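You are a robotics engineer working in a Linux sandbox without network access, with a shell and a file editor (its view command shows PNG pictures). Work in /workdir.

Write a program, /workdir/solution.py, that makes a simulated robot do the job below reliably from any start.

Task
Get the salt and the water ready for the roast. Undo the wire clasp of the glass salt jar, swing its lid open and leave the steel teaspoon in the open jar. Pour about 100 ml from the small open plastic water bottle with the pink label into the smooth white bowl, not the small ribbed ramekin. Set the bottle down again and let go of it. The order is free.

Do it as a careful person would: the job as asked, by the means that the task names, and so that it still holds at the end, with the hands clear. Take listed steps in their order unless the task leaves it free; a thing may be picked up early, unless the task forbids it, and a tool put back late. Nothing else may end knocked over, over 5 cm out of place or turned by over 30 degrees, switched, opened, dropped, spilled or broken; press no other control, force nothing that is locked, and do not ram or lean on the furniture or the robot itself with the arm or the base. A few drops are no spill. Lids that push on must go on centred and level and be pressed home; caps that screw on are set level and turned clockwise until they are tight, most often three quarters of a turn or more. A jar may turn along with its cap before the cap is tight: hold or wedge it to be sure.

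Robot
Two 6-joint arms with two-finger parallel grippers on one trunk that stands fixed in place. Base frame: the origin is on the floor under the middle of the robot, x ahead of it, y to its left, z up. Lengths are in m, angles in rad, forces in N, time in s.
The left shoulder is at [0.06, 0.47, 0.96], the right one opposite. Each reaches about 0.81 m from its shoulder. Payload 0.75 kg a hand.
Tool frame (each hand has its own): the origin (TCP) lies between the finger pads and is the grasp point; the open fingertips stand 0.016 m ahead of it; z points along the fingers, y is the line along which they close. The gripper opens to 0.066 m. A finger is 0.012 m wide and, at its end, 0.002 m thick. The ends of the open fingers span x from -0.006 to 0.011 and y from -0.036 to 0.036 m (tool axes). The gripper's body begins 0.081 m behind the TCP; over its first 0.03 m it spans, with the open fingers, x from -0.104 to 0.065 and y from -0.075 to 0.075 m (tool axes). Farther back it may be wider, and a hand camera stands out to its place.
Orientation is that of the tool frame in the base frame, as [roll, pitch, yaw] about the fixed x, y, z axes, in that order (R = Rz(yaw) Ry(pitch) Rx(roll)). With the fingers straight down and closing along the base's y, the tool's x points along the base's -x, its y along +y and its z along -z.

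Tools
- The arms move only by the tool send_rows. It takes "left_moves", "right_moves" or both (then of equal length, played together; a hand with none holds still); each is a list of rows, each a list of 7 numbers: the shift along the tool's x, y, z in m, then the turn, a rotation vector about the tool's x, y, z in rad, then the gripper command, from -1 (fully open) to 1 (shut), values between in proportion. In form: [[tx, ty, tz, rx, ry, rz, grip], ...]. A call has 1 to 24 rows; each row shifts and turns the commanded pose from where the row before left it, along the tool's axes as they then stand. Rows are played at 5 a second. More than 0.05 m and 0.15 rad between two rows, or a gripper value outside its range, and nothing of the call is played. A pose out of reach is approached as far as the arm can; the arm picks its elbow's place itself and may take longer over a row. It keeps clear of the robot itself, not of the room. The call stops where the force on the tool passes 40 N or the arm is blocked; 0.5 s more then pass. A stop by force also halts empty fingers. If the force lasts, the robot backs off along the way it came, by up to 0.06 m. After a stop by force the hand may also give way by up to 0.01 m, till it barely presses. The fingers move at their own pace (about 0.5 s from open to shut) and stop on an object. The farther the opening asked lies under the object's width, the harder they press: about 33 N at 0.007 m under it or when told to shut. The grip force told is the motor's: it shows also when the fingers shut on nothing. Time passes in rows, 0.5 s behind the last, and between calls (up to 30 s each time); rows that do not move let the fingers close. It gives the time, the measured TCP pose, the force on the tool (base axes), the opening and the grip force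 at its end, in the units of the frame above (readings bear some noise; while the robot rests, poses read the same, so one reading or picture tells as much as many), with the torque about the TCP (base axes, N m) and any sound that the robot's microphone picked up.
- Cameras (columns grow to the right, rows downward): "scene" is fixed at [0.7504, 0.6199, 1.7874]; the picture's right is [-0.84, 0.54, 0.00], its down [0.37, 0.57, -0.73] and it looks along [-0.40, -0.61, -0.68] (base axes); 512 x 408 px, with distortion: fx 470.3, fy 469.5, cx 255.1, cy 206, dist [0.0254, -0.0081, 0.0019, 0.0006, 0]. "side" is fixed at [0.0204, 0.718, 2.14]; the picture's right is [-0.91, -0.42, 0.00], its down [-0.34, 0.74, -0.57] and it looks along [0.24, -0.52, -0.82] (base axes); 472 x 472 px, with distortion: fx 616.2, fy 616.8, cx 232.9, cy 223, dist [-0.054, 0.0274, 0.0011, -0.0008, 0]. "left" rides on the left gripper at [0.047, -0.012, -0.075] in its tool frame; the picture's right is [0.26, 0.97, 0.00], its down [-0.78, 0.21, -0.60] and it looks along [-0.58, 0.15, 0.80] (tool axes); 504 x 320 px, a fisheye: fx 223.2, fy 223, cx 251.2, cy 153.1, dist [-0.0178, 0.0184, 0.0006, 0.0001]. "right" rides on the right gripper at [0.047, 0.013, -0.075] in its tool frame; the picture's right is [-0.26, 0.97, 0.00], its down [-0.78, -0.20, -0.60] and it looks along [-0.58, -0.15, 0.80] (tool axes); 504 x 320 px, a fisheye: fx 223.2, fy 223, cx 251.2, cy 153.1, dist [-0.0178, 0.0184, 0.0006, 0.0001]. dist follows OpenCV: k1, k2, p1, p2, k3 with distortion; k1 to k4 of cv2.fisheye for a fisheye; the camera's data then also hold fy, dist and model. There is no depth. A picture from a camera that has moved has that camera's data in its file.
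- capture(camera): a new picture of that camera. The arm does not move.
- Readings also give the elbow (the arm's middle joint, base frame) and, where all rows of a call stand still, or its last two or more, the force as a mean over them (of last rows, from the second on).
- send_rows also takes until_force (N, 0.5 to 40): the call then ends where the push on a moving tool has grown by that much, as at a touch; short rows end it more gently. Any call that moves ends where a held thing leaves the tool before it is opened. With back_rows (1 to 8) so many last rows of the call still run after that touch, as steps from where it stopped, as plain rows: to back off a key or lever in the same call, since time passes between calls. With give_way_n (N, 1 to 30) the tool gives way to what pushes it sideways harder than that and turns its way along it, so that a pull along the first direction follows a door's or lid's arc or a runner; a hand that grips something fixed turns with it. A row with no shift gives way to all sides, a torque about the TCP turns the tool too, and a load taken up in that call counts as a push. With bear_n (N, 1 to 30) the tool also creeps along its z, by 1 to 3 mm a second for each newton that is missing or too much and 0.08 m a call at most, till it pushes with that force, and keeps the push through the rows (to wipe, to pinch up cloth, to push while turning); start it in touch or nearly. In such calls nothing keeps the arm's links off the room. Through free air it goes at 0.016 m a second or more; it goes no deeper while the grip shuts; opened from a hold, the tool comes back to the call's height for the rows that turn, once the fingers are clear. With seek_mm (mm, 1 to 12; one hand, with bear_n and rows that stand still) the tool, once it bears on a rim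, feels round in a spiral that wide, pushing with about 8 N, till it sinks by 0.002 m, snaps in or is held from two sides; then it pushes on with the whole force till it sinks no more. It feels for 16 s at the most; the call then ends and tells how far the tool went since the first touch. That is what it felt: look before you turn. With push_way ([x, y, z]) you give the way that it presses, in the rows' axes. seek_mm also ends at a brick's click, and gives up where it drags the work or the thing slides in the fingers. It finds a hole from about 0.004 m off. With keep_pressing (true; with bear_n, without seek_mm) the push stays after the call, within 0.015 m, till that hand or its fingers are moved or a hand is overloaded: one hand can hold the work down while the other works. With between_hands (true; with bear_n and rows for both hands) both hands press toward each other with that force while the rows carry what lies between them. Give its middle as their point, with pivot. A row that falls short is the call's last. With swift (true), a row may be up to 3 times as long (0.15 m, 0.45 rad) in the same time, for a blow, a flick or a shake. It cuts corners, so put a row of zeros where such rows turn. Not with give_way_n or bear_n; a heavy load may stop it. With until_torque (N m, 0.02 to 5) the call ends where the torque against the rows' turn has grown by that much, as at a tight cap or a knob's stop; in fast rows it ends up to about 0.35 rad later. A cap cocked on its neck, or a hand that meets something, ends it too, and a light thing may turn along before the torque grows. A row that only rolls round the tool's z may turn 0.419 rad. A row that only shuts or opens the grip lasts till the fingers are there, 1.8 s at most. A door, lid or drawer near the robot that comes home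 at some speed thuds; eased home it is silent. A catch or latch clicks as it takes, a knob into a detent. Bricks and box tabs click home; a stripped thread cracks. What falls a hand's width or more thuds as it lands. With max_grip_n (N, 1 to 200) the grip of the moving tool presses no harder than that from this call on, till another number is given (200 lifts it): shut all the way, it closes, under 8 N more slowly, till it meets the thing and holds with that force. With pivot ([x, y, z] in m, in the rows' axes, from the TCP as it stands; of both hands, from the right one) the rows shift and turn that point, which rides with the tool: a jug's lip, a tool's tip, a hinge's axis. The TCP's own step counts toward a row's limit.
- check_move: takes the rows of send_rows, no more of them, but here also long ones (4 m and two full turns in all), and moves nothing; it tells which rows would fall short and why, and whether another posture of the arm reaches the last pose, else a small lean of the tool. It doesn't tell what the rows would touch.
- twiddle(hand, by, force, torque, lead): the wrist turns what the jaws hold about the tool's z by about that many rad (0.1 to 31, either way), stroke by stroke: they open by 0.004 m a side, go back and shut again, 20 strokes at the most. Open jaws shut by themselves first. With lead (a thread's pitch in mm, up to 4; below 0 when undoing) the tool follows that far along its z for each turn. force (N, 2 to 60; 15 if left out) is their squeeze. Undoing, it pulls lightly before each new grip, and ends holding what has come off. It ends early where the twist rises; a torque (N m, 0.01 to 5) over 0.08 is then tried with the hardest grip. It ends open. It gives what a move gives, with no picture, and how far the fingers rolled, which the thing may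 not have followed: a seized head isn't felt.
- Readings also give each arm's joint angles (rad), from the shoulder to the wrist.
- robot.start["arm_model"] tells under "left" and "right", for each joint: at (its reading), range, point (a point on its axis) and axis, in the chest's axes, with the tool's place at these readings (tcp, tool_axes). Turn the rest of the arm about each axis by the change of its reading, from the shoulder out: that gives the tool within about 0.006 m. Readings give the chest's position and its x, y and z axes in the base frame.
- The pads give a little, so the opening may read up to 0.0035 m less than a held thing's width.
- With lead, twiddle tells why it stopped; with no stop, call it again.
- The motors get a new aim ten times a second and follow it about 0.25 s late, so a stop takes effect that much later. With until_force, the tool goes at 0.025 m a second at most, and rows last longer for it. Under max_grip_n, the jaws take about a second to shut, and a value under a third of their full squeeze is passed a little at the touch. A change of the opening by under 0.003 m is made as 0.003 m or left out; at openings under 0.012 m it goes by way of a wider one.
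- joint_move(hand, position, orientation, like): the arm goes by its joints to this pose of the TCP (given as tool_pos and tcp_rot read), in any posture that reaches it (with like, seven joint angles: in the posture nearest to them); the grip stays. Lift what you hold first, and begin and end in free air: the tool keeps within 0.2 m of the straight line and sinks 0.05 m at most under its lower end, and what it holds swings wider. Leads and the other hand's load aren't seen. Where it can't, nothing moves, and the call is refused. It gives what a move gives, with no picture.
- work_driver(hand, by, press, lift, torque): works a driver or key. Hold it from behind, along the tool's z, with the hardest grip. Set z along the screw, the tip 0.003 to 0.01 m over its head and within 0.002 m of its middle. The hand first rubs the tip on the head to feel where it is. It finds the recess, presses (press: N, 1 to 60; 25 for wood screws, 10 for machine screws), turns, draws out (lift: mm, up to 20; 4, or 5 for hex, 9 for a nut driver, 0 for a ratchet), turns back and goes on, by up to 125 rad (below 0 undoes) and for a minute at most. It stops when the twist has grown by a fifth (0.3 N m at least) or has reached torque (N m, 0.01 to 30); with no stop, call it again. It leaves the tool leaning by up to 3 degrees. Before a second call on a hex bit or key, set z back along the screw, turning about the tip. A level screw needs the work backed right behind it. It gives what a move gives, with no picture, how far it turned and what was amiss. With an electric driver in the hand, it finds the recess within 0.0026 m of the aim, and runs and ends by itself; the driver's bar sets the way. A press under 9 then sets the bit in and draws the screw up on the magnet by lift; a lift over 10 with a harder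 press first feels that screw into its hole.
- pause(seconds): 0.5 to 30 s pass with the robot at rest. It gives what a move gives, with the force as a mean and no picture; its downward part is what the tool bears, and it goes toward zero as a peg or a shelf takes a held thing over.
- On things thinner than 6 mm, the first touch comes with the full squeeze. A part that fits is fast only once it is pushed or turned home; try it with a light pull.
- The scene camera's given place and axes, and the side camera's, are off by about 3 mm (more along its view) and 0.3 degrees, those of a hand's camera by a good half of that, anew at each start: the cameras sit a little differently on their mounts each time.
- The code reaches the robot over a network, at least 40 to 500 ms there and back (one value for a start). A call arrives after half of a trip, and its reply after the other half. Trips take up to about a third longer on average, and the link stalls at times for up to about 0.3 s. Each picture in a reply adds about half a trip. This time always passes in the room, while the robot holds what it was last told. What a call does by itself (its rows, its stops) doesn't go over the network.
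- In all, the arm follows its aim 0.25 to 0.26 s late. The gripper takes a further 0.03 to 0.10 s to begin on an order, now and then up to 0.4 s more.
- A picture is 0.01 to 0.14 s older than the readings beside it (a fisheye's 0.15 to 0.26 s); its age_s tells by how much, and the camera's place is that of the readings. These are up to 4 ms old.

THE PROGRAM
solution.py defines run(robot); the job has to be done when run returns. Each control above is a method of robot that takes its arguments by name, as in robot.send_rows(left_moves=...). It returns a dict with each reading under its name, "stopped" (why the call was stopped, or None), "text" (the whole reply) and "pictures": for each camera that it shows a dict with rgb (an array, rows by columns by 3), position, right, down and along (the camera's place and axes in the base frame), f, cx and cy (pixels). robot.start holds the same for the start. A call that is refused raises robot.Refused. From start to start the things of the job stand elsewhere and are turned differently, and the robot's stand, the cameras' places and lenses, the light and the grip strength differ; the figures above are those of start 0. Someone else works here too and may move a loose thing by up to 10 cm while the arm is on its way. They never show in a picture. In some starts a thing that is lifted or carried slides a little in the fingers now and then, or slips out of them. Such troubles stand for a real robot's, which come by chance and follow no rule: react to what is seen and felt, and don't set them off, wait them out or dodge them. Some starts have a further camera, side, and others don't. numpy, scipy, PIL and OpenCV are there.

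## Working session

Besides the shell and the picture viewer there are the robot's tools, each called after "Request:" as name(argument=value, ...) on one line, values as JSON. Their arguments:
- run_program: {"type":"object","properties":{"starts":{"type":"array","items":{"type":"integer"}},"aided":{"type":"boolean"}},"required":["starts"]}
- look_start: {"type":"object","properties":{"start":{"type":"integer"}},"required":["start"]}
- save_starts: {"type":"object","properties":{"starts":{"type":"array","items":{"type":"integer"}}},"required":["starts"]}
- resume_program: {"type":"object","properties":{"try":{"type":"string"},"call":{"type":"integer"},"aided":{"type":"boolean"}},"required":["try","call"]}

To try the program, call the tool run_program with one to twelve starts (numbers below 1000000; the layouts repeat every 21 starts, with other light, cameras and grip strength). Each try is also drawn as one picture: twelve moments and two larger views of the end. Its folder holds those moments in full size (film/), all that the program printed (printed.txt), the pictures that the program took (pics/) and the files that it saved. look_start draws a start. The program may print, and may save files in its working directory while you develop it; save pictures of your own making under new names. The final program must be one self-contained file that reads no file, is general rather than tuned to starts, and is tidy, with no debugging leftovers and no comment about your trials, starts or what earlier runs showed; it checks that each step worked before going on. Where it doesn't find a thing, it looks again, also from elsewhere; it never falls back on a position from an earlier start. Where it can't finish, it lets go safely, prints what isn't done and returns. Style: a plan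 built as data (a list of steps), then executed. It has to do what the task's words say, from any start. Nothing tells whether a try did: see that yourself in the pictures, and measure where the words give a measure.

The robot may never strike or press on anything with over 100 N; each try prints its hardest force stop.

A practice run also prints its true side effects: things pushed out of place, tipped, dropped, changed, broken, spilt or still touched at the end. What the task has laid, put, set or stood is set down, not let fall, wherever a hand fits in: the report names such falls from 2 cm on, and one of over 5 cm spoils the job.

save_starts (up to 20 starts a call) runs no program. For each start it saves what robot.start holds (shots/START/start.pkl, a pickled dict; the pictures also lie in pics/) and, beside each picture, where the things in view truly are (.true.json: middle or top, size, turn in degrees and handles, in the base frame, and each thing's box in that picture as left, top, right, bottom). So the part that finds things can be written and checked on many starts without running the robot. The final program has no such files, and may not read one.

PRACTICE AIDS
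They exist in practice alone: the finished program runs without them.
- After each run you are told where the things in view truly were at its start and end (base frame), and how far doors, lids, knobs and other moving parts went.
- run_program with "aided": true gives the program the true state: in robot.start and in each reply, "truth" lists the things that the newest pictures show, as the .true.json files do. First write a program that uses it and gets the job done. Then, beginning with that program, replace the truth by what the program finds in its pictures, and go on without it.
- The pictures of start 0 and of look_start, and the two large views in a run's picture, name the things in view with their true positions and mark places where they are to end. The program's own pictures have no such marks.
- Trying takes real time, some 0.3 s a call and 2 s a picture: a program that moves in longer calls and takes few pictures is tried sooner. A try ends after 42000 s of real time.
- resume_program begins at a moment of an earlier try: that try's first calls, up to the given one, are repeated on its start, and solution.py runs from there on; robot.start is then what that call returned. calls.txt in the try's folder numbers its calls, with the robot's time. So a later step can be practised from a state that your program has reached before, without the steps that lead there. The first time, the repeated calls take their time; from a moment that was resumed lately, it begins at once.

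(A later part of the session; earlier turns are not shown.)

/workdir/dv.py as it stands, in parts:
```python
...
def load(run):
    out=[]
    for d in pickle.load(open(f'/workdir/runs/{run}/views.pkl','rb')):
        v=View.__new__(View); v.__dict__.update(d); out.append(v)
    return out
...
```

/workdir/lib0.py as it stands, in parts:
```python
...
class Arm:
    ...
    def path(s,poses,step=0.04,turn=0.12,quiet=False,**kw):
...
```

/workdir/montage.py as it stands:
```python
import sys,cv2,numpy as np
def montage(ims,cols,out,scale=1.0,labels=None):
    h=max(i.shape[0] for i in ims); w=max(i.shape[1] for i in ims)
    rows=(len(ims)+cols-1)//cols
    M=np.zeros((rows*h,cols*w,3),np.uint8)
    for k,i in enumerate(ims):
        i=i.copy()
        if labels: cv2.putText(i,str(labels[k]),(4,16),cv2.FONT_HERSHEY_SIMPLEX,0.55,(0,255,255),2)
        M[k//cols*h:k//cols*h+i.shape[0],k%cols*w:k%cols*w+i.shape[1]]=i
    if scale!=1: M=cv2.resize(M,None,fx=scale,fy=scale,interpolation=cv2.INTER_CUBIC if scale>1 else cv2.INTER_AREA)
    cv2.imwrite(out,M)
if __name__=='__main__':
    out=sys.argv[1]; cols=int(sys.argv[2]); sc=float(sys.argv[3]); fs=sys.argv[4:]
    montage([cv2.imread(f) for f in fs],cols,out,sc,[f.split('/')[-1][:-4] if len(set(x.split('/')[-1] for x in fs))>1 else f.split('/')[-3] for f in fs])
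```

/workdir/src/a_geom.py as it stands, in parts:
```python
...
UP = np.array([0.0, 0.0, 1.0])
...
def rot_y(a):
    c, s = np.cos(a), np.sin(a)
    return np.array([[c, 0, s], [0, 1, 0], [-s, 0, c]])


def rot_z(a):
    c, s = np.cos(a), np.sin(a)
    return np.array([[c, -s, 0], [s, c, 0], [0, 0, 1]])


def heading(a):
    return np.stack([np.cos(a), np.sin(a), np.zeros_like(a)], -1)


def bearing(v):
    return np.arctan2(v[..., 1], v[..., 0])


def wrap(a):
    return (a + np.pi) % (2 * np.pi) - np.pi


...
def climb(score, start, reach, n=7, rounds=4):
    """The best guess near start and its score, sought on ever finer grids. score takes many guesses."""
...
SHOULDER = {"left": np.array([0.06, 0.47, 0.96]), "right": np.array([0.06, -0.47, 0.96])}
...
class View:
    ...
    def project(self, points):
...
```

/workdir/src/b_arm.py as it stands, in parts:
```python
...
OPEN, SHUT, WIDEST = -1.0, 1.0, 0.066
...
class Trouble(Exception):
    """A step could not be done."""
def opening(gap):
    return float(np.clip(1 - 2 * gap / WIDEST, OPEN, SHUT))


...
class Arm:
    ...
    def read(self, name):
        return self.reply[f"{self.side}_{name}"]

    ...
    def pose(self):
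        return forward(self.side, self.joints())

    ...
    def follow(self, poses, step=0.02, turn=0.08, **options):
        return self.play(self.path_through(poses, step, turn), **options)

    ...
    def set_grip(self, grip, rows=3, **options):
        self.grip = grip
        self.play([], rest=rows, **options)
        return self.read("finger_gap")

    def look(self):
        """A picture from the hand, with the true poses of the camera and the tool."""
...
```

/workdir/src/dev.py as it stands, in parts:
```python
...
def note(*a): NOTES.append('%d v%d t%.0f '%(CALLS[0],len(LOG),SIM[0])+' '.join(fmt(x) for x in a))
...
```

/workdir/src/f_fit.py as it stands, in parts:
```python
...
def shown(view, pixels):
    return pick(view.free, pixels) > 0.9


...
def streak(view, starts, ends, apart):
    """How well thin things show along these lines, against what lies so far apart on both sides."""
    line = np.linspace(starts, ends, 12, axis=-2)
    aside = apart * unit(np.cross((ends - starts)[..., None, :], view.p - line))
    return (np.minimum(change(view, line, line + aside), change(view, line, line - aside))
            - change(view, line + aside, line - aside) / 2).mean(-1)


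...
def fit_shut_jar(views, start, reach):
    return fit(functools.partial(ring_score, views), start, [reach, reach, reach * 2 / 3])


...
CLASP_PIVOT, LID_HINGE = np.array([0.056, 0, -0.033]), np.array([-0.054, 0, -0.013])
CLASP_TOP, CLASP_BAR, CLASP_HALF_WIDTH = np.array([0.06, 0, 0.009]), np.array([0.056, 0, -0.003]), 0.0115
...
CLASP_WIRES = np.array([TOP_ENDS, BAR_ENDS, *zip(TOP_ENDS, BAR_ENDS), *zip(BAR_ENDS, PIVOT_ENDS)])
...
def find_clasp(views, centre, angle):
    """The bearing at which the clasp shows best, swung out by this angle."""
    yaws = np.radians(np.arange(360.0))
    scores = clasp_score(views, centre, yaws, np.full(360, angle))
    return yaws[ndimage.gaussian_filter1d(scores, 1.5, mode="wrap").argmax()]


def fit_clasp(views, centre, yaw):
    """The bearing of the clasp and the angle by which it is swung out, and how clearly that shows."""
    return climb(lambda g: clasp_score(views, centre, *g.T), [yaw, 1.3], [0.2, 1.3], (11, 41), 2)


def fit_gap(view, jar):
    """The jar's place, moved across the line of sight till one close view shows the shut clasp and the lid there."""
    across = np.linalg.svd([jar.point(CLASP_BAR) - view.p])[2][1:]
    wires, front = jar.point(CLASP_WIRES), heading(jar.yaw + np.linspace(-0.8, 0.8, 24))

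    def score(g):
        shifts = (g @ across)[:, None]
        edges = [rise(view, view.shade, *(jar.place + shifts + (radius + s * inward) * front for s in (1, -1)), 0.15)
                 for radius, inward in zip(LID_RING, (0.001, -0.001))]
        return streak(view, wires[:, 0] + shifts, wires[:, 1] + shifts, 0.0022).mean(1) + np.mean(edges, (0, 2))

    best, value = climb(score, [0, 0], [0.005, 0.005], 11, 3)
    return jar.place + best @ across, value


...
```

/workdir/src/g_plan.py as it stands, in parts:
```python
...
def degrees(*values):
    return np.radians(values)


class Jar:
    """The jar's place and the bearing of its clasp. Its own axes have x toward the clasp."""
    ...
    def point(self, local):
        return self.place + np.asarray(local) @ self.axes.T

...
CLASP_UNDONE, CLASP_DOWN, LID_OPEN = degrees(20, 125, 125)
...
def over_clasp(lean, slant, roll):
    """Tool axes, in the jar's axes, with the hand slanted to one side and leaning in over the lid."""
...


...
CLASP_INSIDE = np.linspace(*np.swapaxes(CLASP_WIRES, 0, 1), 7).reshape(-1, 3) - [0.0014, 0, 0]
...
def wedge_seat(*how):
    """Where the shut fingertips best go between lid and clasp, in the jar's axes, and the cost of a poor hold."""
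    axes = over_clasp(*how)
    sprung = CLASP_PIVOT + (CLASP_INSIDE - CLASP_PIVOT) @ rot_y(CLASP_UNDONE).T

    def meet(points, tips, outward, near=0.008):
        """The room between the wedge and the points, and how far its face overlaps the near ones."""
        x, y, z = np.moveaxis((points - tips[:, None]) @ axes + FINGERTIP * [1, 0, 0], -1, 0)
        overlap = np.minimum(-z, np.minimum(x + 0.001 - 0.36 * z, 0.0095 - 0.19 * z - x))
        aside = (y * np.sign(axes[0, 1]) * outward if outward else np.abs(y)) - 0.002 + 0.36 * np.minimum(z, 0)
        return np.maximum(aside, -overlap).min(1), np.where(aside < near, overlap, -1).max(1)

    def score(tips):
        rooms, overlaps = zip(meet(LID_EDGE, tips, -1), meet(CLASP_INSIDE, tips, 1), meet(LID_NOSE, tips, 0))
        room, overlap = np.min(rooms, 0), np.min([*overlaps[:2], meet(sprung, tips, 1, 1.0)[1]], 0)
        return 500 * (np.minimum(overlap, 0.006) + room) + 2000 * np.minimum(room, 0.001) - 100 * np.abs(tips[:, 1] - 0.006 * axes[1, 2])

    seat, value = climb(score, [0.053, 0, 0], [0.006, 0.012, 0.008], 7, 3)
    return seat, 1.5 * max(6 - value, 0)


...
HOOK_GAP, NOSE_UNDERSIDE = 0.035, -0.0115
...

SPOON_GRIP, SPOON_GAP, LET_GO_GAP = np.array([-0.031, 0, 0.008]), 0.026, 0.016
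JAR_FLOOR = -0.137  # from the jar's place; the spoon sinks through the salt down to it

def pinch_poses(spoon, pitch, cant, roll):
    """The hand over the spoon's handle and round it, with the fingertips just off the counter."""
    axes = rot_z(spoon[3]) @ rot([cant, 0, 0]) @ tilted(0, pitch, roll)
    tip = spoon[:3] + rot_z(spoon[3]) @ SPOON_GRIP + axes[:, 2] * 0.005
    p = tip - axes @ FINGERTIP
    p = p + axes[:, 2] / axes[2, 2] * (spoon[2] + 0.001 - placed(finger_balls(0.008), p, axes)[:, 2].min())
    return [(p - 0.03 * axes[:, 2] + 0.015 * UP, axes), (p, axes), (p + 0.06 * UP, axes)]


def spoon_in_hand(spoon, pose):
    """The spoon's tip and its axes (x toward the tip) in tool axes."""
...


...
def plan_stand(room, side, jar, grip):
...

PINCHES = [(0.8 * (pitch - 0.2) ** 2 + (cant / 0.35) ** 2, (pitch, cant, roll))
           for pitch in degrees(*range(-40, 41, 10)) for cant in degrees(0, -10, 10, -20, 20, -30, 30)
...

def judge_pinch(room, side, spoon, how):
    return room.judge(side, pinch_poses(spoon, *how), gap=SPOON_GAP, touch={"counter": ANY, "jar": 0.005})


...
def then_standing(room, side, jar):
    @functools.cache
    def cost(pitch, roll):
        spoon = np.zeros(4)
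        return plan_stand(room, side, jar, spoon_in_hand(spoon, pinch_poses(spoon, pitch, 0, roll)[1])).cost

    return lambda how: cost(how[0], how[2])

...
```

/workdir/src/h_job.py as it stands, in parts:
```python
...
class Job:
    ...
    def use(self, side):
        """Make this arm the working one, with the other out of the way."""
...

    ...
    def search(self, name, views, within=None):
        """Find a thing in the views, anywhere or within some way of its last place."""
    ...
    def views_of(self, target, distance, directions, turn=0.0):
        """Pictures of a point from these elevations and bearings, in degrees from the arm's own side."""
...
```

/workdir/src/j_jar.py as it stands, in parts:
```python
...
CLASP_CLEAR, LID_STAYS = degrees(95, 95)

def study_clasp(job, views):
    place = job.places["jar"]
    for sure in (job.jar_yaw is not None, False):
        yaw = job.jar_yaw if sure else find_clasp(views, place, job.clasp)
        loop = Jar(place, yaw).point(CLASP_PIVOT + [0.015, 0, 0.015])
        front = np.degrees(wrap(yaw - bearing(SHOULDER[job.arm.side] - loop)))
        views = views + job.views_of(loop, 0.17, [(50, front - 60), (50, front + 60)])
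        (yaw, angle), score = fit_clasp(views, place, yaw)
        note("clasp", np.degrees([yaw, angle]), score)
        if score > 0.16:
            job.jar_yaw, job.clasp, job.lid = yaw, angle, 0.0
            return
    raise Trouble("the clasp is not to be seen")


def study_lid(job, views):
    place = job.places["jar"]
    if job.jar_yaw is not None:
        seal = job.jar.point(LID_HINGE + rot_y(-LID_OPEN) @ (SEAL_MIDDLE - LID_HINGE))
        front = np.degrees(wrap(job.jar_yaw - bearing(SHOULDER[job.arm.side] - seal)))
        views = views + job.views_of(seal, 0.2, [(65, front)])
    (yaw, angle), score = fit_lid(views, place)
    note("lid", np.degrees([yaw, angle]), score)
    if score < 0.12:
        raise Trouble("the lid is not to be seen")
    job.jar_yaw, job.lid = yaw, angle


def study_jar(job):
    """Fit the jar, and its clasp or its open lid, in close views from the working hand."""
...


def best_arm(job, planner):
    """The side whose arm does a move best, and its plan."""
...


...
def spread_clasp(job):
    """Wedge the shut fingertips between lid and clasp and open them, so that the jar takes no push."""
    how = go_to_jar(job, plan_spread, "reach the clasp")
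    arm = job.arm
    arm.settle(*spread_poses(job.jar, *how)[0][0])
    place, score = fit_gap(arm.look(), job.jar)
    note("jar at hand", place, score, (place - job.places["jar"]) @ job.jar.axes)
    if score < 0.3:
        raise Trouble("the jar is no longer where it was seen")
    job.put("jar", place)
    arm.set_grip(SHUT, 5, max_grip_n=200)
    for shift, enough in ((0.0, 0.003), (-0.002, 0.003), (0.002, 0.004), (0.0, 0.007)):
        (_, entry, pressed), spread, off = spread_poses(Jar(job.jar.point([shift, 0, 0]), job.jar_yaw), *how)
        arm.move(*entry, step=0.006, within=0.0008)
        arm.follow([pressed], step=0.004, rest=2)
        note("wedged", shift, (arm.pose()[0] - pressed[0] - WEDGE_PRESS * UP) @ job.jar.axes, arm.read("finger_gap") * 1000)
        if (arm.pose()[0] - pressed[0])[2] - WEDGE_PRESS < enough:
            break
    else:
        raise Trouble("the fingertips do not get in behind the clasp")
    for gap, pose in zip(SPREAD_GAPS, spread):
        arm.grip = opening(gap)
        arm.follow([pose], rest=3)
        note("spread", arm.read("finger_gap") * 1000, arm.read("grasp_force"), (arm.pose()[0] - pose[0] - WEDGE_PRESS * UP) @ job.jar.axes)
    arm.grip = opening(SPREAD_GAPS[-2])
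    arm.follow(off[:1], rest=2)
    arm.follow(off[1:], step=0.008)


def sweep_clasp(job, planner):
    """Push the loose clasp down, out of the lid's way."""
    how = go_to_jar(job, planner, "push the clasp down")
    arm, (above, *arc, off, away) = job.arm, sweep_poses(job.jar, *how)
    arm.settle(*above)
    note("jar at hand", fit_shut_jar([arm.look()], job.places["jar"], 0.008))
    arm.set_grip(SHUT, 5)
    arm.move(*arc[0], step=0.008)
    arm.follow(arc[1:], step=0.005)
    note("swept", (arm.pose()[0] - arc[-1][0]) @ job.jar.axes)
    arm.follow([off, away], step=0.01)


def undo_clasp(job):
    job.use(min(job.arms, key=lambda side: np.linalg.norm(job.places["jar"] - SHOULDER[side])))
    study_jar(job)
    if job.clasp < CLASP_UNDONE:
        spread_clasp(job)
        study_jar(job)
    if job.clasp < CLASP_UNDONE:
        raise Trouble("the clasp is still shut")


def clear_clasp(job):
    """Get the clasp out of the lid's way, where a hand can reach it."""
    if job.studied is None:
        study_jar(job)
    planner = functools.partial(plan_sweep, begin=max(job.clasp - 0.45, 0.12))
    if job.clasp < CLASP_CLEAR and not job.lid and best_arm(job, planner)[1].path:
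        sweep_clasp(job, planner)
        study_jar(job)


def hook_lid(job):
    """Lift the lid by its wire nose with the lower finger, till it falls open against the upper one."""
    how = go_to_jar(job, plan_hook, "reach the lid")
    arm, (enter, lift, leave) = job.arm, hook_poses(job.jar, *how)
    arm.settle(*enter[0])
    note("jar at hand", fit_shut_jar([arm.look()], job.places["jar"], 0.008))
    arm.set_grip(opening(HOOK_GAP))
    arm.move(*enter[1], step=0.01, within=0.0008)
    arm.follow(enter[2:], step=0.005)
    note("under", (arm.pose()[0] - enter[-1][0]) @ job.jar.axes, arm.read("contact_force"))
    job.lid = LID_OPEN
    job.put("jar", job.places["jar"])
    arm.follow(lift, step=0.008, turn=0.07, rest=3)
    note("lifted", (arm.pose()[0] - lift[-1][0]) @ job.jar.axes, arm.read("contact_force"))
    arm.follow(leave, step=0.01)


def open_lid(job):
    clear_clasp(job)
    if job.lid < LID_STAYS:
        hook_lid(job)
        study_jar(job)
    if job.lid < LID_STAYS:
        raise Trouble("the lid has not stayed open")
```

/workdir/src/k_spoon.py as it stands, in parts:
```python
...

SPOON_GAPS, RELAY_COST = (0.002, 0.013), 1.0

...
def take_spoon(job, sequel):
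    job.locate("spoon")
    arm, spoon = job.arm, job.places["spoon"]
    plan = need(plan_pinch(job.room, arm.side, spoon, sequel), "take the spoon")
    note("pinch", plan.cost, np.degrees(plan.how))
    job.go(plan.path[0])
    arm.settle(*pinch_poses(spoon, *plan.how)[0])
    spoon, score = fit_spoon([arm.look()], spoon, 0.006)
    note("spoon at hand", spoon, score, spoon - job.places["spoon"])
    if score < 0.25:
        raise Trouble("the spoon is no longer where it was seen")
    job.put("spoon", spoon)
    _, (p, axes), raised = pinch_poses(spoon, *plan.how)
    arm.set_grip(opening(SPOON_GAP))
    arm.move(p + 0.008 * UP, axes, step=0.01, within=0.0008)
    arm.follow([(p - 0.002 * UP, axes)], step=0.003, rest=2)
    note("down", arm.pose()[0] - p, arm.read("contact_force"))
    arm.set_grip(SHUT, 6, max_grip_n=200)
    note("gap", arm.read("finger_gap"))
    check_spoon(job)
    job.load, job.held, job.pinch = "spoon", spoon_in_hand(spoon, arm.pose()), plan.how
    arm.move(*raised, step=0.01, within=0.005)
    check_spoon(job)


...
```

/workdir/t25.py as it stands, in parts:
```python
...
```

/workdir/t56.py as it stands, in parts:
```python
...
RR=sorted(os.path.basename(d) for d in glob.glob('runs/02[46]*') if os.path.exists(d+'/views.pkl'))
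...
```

View /workdir/v/a.png

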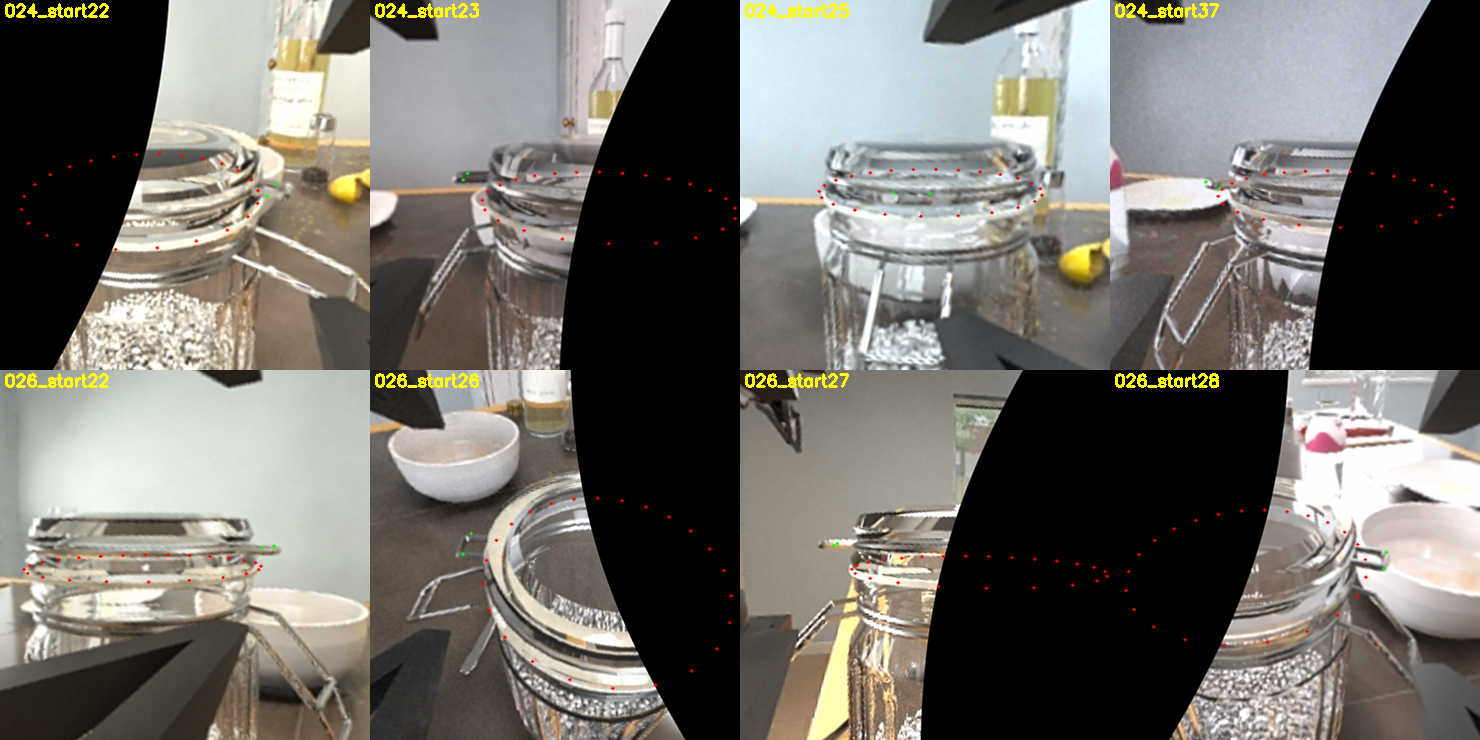

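```bash
cd /workdir && cat > t57.py <<'E'
from t56 import *
rng=np.random.default_rng(0)
NOSE=np.array([[[.05,s*.006,-.008],[.059,s*.006,-.008]] for s in(1,-1)])
def sc(view,jar,ang):
    W=jar.point(np.concatenate([CLASP_PIVOT+(CLASP_WIRES-CLASP_PIVOT)@rot_y(ang).T,NOSE]))
    across=np.linalg.svd([jar.point(CLASP_BAR)-view.p])[2][1:]
    length=np.linalg.norm(W[:,0]-W[:,1],axis=1); seen=shown(view,view.project(np.linspace(W[:,0],W[:,1],12,axis=1))).mean(1)
    def score(g):
        s=(g@across)[:,None]; return streak(view,W[:,0]+s,W[:,1]+s,.0022)@length/(seen@length+.02)
    g,v=climb(score,[0,0],[.004,.004],9,2); return g,v,seen@length
def sweeps(runs):
  for r in runs:
    V=None; L=open(f'runs/{r}/notes.txt').read().split('\n'); pl=None
    for i,l in enumerate(L):
        if 'locate jar' in l: pl=np.array(re.search(r'\[(.*?)\]',l)[1].split(),float)
        elif re.search(r't\d+ clasp \[',l): yaw,ang=np.radians(np.array(re.search(r'\[(.*?)\]',l)[1].split(),float))
        elif 'jar at hand' in l and any(' swept ' in x for x in L[i:i+3]):
            V=V or load(r); yield r,V[int(l.split()[1][1:])-1],Jar(pl,yaw),ang
for gen in(hooks,sweeps):
  for r,v,jar,ang in gen(RR):
    g,s,seen=sc(v,jar,ang); neg=[sc(v,Jar(jar.place+heading(rng.uniform(0,7))*rng.uniform(.025,.09),jar.yaw+rng.normal(0,.3)),ang)[1] for _ in range(8)]
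    neg=[]
    print(r,'%4.0f'%np.degrees(ang),(g*1000).round(1),'%.2f seen %.3f'%(s,seen),' wrong',np.sort([sc(v,Jar(jar.place+heading(rng.uniform(0,7))*rng.uniform(.025,.09),jar.yaw),ang)[1] for _ in range(10)])[-3:].round(2))
E
python3 t57.py 2>&1 | cut -c1-150
```

```text
024_start22  104 [0.5 1. ] 0.33 seen 0.088  wrong [0.07 0.08 0.1 ]
024_start23  144 [0.  1.2] 0.18 seen 0.041  wrong [0.09 0.13 0.17]
024_start25  120 [ 0.  -3.3] 0.21 seen 0.114  wrong [0.09 0.1  0.11]
024_start37  144 [-1.2  0.8] 0.22 seen 0.089  wrong [0.14 0.14 0.14]
026_start22  135 [ 1.  -1.5] 0.25 seen 0.141  wrong [0.13 0.13 0.18]
026_start26  114 [ 0.2 -0.5] 0.31 seen 0.146  wrong [0.08 0.09 0.12]
026_start27  135 [-0.8  1. ] 0.21 seen 0.045  wrong [0.1  0.13 0.14]
026_start28  138 [ 2.8 -0.2] 0.25 seen 0.077  wrong [0.08 0.1  0.11]
026_start29  139 [ 2.5 -3.5] 0.19 seen 0.146  wrong [0.05 0.07 0.19]
024_start23   44 [-0.5  1.2] 0.28 seen 0.084  wrong [0.12 0.14 0.18]
024_start25   69 [0.8 0.8] 0.34 seen 0.146  wrong [0.08 0.09 0.11]
024_start37   91 [ 1.8 -3.8] 0.18 seen 0.146  wrong [0.1  0.12 0.13]
026_start22   83 [-1.5 -0.5] 0.21 seen 0.146  wrong [0.1  0.1  0.11]
026_start26   50 [-1.2 -0.5] 0.29 seen 0.146  wrong [0.09 0.1  0.11]
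026_start27   71 [-2.3  1.2] 0.17 seen 0.146  wrong [0.06 0.08 0.15]
026_start28   47 [-2.  -1.8] 0.22 seen 0.146  wrong [0.19 0.19 0.2 ]
026_start29   45 [0.2 1. ] 0.16 seen 0.146  wrong [0.06 0.08 0.11]
026_start40   -1 [1.5 2. ] 0.28 seen 0.106  wrong [0.1  0.15 0.18]
```

```bash
cd /workdir && cat > t58.py <<'E'
from dv import *
import os
RR=sorted(os.path.basename(d) for d in glob.glob('runs/02[46]*') if os.path.exists(d+'/views.pkl'))
for r in RR:
    V=load(r); L=open(f'runs/{r}/notes.txt').read().split('\n'); out=r+': '
    for i,l in enumerate(L):
        if 'locate jar' in l: pl=np.array(re.search(r'\[(.*?)\]',l)[1].split(),float); n0=int(l.split()[1][1:])
        elif re.search(r't\d+ clasp \[',l):
            n=int(l.split()[1][1:]); k=n0
            while k>n0-4 and V[k-1].fisheye: k-=1
            W=V[k:n]; T=W[-1].truth; ty=np.radians(T['jar'][3]-90); ta=T['clasp'][0]
            (y,a),s=fit_clasp(W,pl,ty); riv=0
            for g in [find_clasp(W,pl,x) for x in(0,.9,2.3)]:
                (y2,a2),s2=fit_clasp(W,pl,g)
                if abs(wrap(y2-ty))>.2: riv=max(riv,s2)
            out+=' %.0f>%.0f(%d) %.2f/%.2f |'%(ta,np.degrees(a),len(W),s,riv)
    print(out,flush=True)
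E
python3 t58.py 2>&1 | cut -c1-260
```

```text
024_start22:  0>-1(6) 0.31/0.09 | 106>104(6) 0.40/0.00 |
024_start23:  0>0(5) 0.34/0.18 | 42>44(6) 0.43/0.14 | 145>144(6) 0.38/0.15 |
024_start25:  0>-0(6) 0.36/0.00 | 70>69(6) 0.44/0.00 | 120>120(6) 0.52/0.00 |
024_start28:  0>-2(6) 0.37/0.00 | 0>-1(6) 0.38/0.00 | 0>-1(6) 0.40/0.00 | 28>26(6) 0.42/0.26 | 28>26(6) 0.41/0.00 | 28>26(6) 0.42/0.00 | 28>26(6) 0.40/0.00 | 33>31(6) 0.45/0.00 |
024_start37:  0>-1(6) 0.32/0.14 | 92>90(6) 0.36/0.00 | 143>144(6) 0.39/0.17 |
024_start40:  0>-2(5) 0.46/0.26 | 19>19(5) 0.38/0.26 | 19>18(5) 0.56/0.00 | 19>18(5) 0.57/0.00 | 19>17(5) 0.60/0.00 | 19>18(5) 0.59/0.00 | 19>18(5) 0.59/0.00 | 19>19(5) 0.57/0.00 |
026_start22:  0>-1(6) 0.32/0.09 | 0>0(6) 0.31/0.00 | 0>-1(6) 0.30/0.11 | 84>83(6) 0.40/0.00 | 136>135(6) 0.28/0.16 |
026_start26:  0>-1(6) 0.36/0.23 | 5>4(6) 0.43/0.00 | 5>5(6) 0.40/0.25 | 51>50(6) 0.48/0.30 | 113>115(6) 0.57/0.00 |
026_start27:  0>-3(6) 0.34/0.16 | 70>71(6) 0.48/0.00 | 136>135(6) 0.38/0.16 |
026_start28:  0>-2(6) 0.33/0.00 | 48>47(6) 0.44/0.00 | 136>138(6) 0.34/0.00 |
026_start29:  0>-0(6) 0.29/0.00 | 0>-0(6) 0.37/0.00 | 0>0(6) 0.32/0.11 | 44>45(6) 0.37/0.17 | 140>140(6) 0.21/0.10 | 140>139(6) 0.25/0.11 |
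026_start40:  0>-1(5) 0.46/0.21 | 0>-1(5) 0.38/0.26 | 0>-1(5) 0.40/0.34 | 0>-1(5) 0.33/0.29 | 0>-2(4) 0.40/0.29 | 0>-2(5) 0.39/0.21 | 0>-1(5) 0.36/0.27 | 0>1(4) 0.34/0.31 |
```

```bash
cd /workdir && python3 - <<'E'
def sub(p,old,new,n=1):
    s=open(p).read(); assert s.count(old)>=1,(p,old); open(p,'w').write(s.replace(old,new) if n==0 else s.replace(old,new,n))
def cut(p,a,b,new):
    s=open(p).read(); i=s.index(a); j=s.index(b,i) if b else len(s); open(p,'w').write(s[:i]+new+s[j:])
J='src/j_jar.py'
cut(J,'def study_clasp','def study_lid','''def study_clasp(job, views):
    place = job.places["jar"]
    yaw = find_clasp(views, place, 0.0) if job.jar_yaw is None else job.jar_yaw
    for _ in range(3):
        loop = Jar(place, yaw).point(CLASP_PIVOT + [0.015, 0, 0.015])
        front = np.degrees(wrap(yaw - bearing(SHOULDER[job.arm.side] - loop)))
        views = views + job.views_of(loop, 0.17, [(50, front - 60), (50, front + 60)])
        fits = [fit_clasp(views, place, guess) for guess in (yaw, *(find_clasp(views, place, a) for a in (0.0, 0.9, 2.3)))]
        (found, angle), score = max(fits, key=lambda f: f[1] + 0.03 * np.cos(f[0][0] - yaw))
        note("clasp", np.degrees([found, angle]), score)
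        if score > 0.16 and abs(wrap(found - yaw)) < 0.6:
            job.jar_yaw, job.clasp, job.lid = found, angle, 0.0
            return
        yaw = found
    raise Trouble("the clasp is not to be seen")


''')
sub(J,'fit_gap(arm.look(), job.jar)','fit_gap(arm.look(), job.jar, job.clasp)')
sub(J,'''    note("jar at hand", fit_shut_jar([arm.look()], job.places["jar"], 0.008))
    arm.set_grip(SHUT, 5)
''','''    _, score = fit_shut_jar([arm.look()], job.places["jar"], 0.008)
    note("jar at hand", _, score)
    if score < 0.13:
        raise Trouble("the jar is no longer where it was seen")
    arm.set_grip(SHUT, 5)
''')
sub(J,'''    note("jar at hand", fit_shut_jar([arm.look()], job.places["jar"], 0.008))
    arm.set_grip(opening(HOOK_GAP))''','''    arm.set_grip(opening(HOOK_GAP))''')
cut(J,'def undo_clasp','def hook_lid','''def undo_clasp(job):
    if job.studied is None:
        job.use(min(job.arms, key=lambda side: np.linalg.norm(job.places["jar"] - SHOULDER[side])))
        study_jar(job)
    if job.clasp < CLASP_UNDONE and not job.lid:
        spread_clasp(job)
        study_jar(job)
    if job.clasp < CLASP_UNDONE and not job.lid:
        raise Trouble("the clasp is still shut")


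def clear_clasp(job):
    """Get the clasp out of the lid's way, where a hand can reach it."""
    planner = functools.partial(plan_sweep, begin=max(job.clasp - 0.45, 0.12))
    if job.clasp < CLASP_CLEAR and not job.lid and best_arm(job, planner)[1].path:
        sweep_clasp(job, planner)


''')
cut(J,'def open_lid',None,'''def open_lid(job):
    undo_clasp(job)
    clear_clasp(job)
    undo_clasp(job)
    if job.lid < LID_STAYS:
        hook_lid(job)
        study_jar(job)
    if job.lid < LID_STAYS:
        raise Trouble("the lid has not stayed open")
''')
sub(J,'''    arm.follow([off, away], step=0.01)
''','''    arm.follow([off, away], step=0.01)
    study_jar(job)
''')
F='src/f_fit.py'
sub(F,'''def fit_gap(view, jar):
    """The jar's place, moved across the line of sight till one close view shows the shut clasp and the lid there."""''','''def swung(points, angle):
    """Points of the shut clasp, when it is swung out by this angle."""
    return CLASP_PIVOT + (points - CLASP_PIVOT) @ rot_y(angle).T


def fit_gap(view, jar, clasp):
    """The jar's place, moved across the line of sight till one close view shows the clasp and the lid there."""''')
sub(F,'wires, front = jar.point(CLASP_WIRES),','wires, front = jar.point(swung(CLASP_WIRES, clasp)),')
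G='src/g_plan.py'
sub(G,'''    axes = over_clasp(*how)
    sprung = CLASP_PIVOT + (CLASP_INSIDE - CLASP_PIVOT) @ rot_y(CLASP_UNDONE).T
''','''    axes, sprung = over_clasp(*how), swung(CLASP_INSIDE, CLASP_UNDONE)
''')
sub(G,'SPOON_GRIP, SPOON_GAP, LET_GO_GAP = np.array([-0.031, 0, 0.008]), 0.026, 0.016','SPOON_GAP, LET_GO_GAP = 0.023, 0.016')
sub(G,'def pinch_poses(spoon, pitch, cant, roll):','def pinch_poses(spoon, pitch, cant, roll, along):')
sub(G,'rot_z(spoon[3]) @ SPOON_GRIP + axes','rot_z(spoon[3]) @ [along, 0, 0.009] + axes')
cut(G,'PINCHES = ','def judge_pinch','''PINCHES = [(0.8 * (pitch - 0.2) ** 2 + (cant / 0.3) ** 2 + cost, (pitch, cant, roll, along))
           for pitch in degrees(*range(-50, 51, 10)) for cant in degrees(0, -10, 10, -20, 20, -30, 30, -40, 40)
           for roll in (0, np.pi) for along, cost in ((-0.031, 0), (-0.012, 0.3), (0.012, 0.6))]


''')
sub(G,'''    def cost(pitch, roll):
        spoon = np.zeros(4)
        return plan_stand(room, side, jar, spoon_in_hand(spoon, pinch_poses(spoon, pitch, 0, roll)[1])).cost

    return lambda how: cost(how[0], how[2])''','''    def cost(pitch, roll, along):
        spoon = np.zeros(4)
        grip = spoon_in_hand(spoon, pinch_poses(spoon, pitch, 0, roll, along)[1])
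        return plan_stand(room, side, jar, grip).cost if along < 0 else np.inf

    return lambda how: cost(how[0], *how[2:])''')
K='src/k_spoon.py'
sub(K,'SPOON_GAPS, RELAY_COST = (0.002, 0.013), 1.0','SPOON_GAPS, RELAY_COST = (0.0009, 0.013), 1.0')
sub(K,'''    arm.follow([(p - 0.002 * UP, axes)], step=0.003, rest=2)
    note("down", arm.pose()[0] - p, arm.read("contact_force"))
''','''    for depth in (0.002, 0.005, 0.008):
        arm.follow([(p - depth * UP, axes)], step=0.003, rest=2)
        if arm.pose()[0][2] > p[2] - depth + 0.0035:
            break
    note("down", depth, arm.pose()[0] - p, arm.read("contact_force"))
''')
sub(K,'note("gap", arm.read("finger_gap"))','note("gap", arm.read("finger_gap") * 1000)')
sub(K,'note("pinch", plan.cost, np.degrees(plan.how))','note("pinch", plan.cost, np.degrees(plan.how[:3]), plan.how[3])')
E
cat t43.py; grep -n "note(\"spoon plan" -B3 -A3 src/k_spoon.py | head -5
```

```text
from t25 import *
for s in map(int,sys.argv[1:]):
    job=fake(s); job.clasp,job.lid=CLASP_DOWN,LID_OPEN; job.put('jar',job.places['jar']); job.arm=type('A',(),dict(side='left')); t=time.time(); p=plan_spoon(job)
    print(s,'%.2f'%p.cost,p.how,job.places['spoon'],len(spoon_spots(job))//8,'%.1fs'%(time.time()-t),flush=True)
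124-    if job.load == "spoon":
125-        lay_spoon(job, job.places["spoon"])
126-    side, helper, spot = need(plan_spoon(job), "take the spoon to the jar").how
127:    note("spoon plan", side, helper, spot)
128-    if helper:
```

```bash
cd /workdir && ls && wc -l src/*.py && cat mk.sh && cat x3.py
```

```text
dv.py
e1.py
e10.py
e11.py
e12.py
e2.py
e3.py
e4.py
e5.py
e6.py
e7.py
e8.py
e9.py
lay.py
lib0.py
mk.sh
montage.py
nt.sh
o1.txt
o2.txt
pics
recal.py
runs
sfm.py
shots
solution.py
src
start0
t1.py
t10.py
t11.py
t12.py
t13.py
t14.py
t15.py
t16.py
t17.py
t18.py
t19.py
t2.py
t20.py
t21.py
t22.py
t23.py
t24.py
t25.py
t26.py
t27.py
t28.py
t29.py
t3.py
t30.py
t31.py
t32.py
t33.py
t34.py
t35.py
t36.py
t37.py
t38.py
t39.py
t4.py
t40.py
t41.py
t42.py
t43.py
t44.py
t45.py
t46.py
t47.py
t48.py
t49.py
t5.py
t50.py
t51.py
t52.py
t53.py
t54.py
t55.py
t56.py
t57.py
t58.py
t6.py
t7.py
t8.py
tools_list.py
v
x1.py
x2.py
x3.py
x4.py
zoom.py
   205 src/a_geom.py
   187 src/b_arm.py
   109 src/c_calib.py
   174 src/d_room.py
    52 src/dev.py
   158 src/e_find.py
   313 src/f_fit.py
   293 src/g_plan.py
   195 src/h_job.py
   251 src/i_water.py
   157 src/j_jar.py
   138 src/k_spoon.py
    49 src/l_run.py
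  2281 total
#!/bin/bash
# usage: mk.sh [extra.py] -> solution.py from src modules + dev hooks (+ experiment)
cat src/[a-l]_*.py src/dev.py $1 > solution.py && python3 -c "import ast;ast.parse(open('solution.py').read())"
PLAN=PLAN[:1]+PLAN[2:]
```

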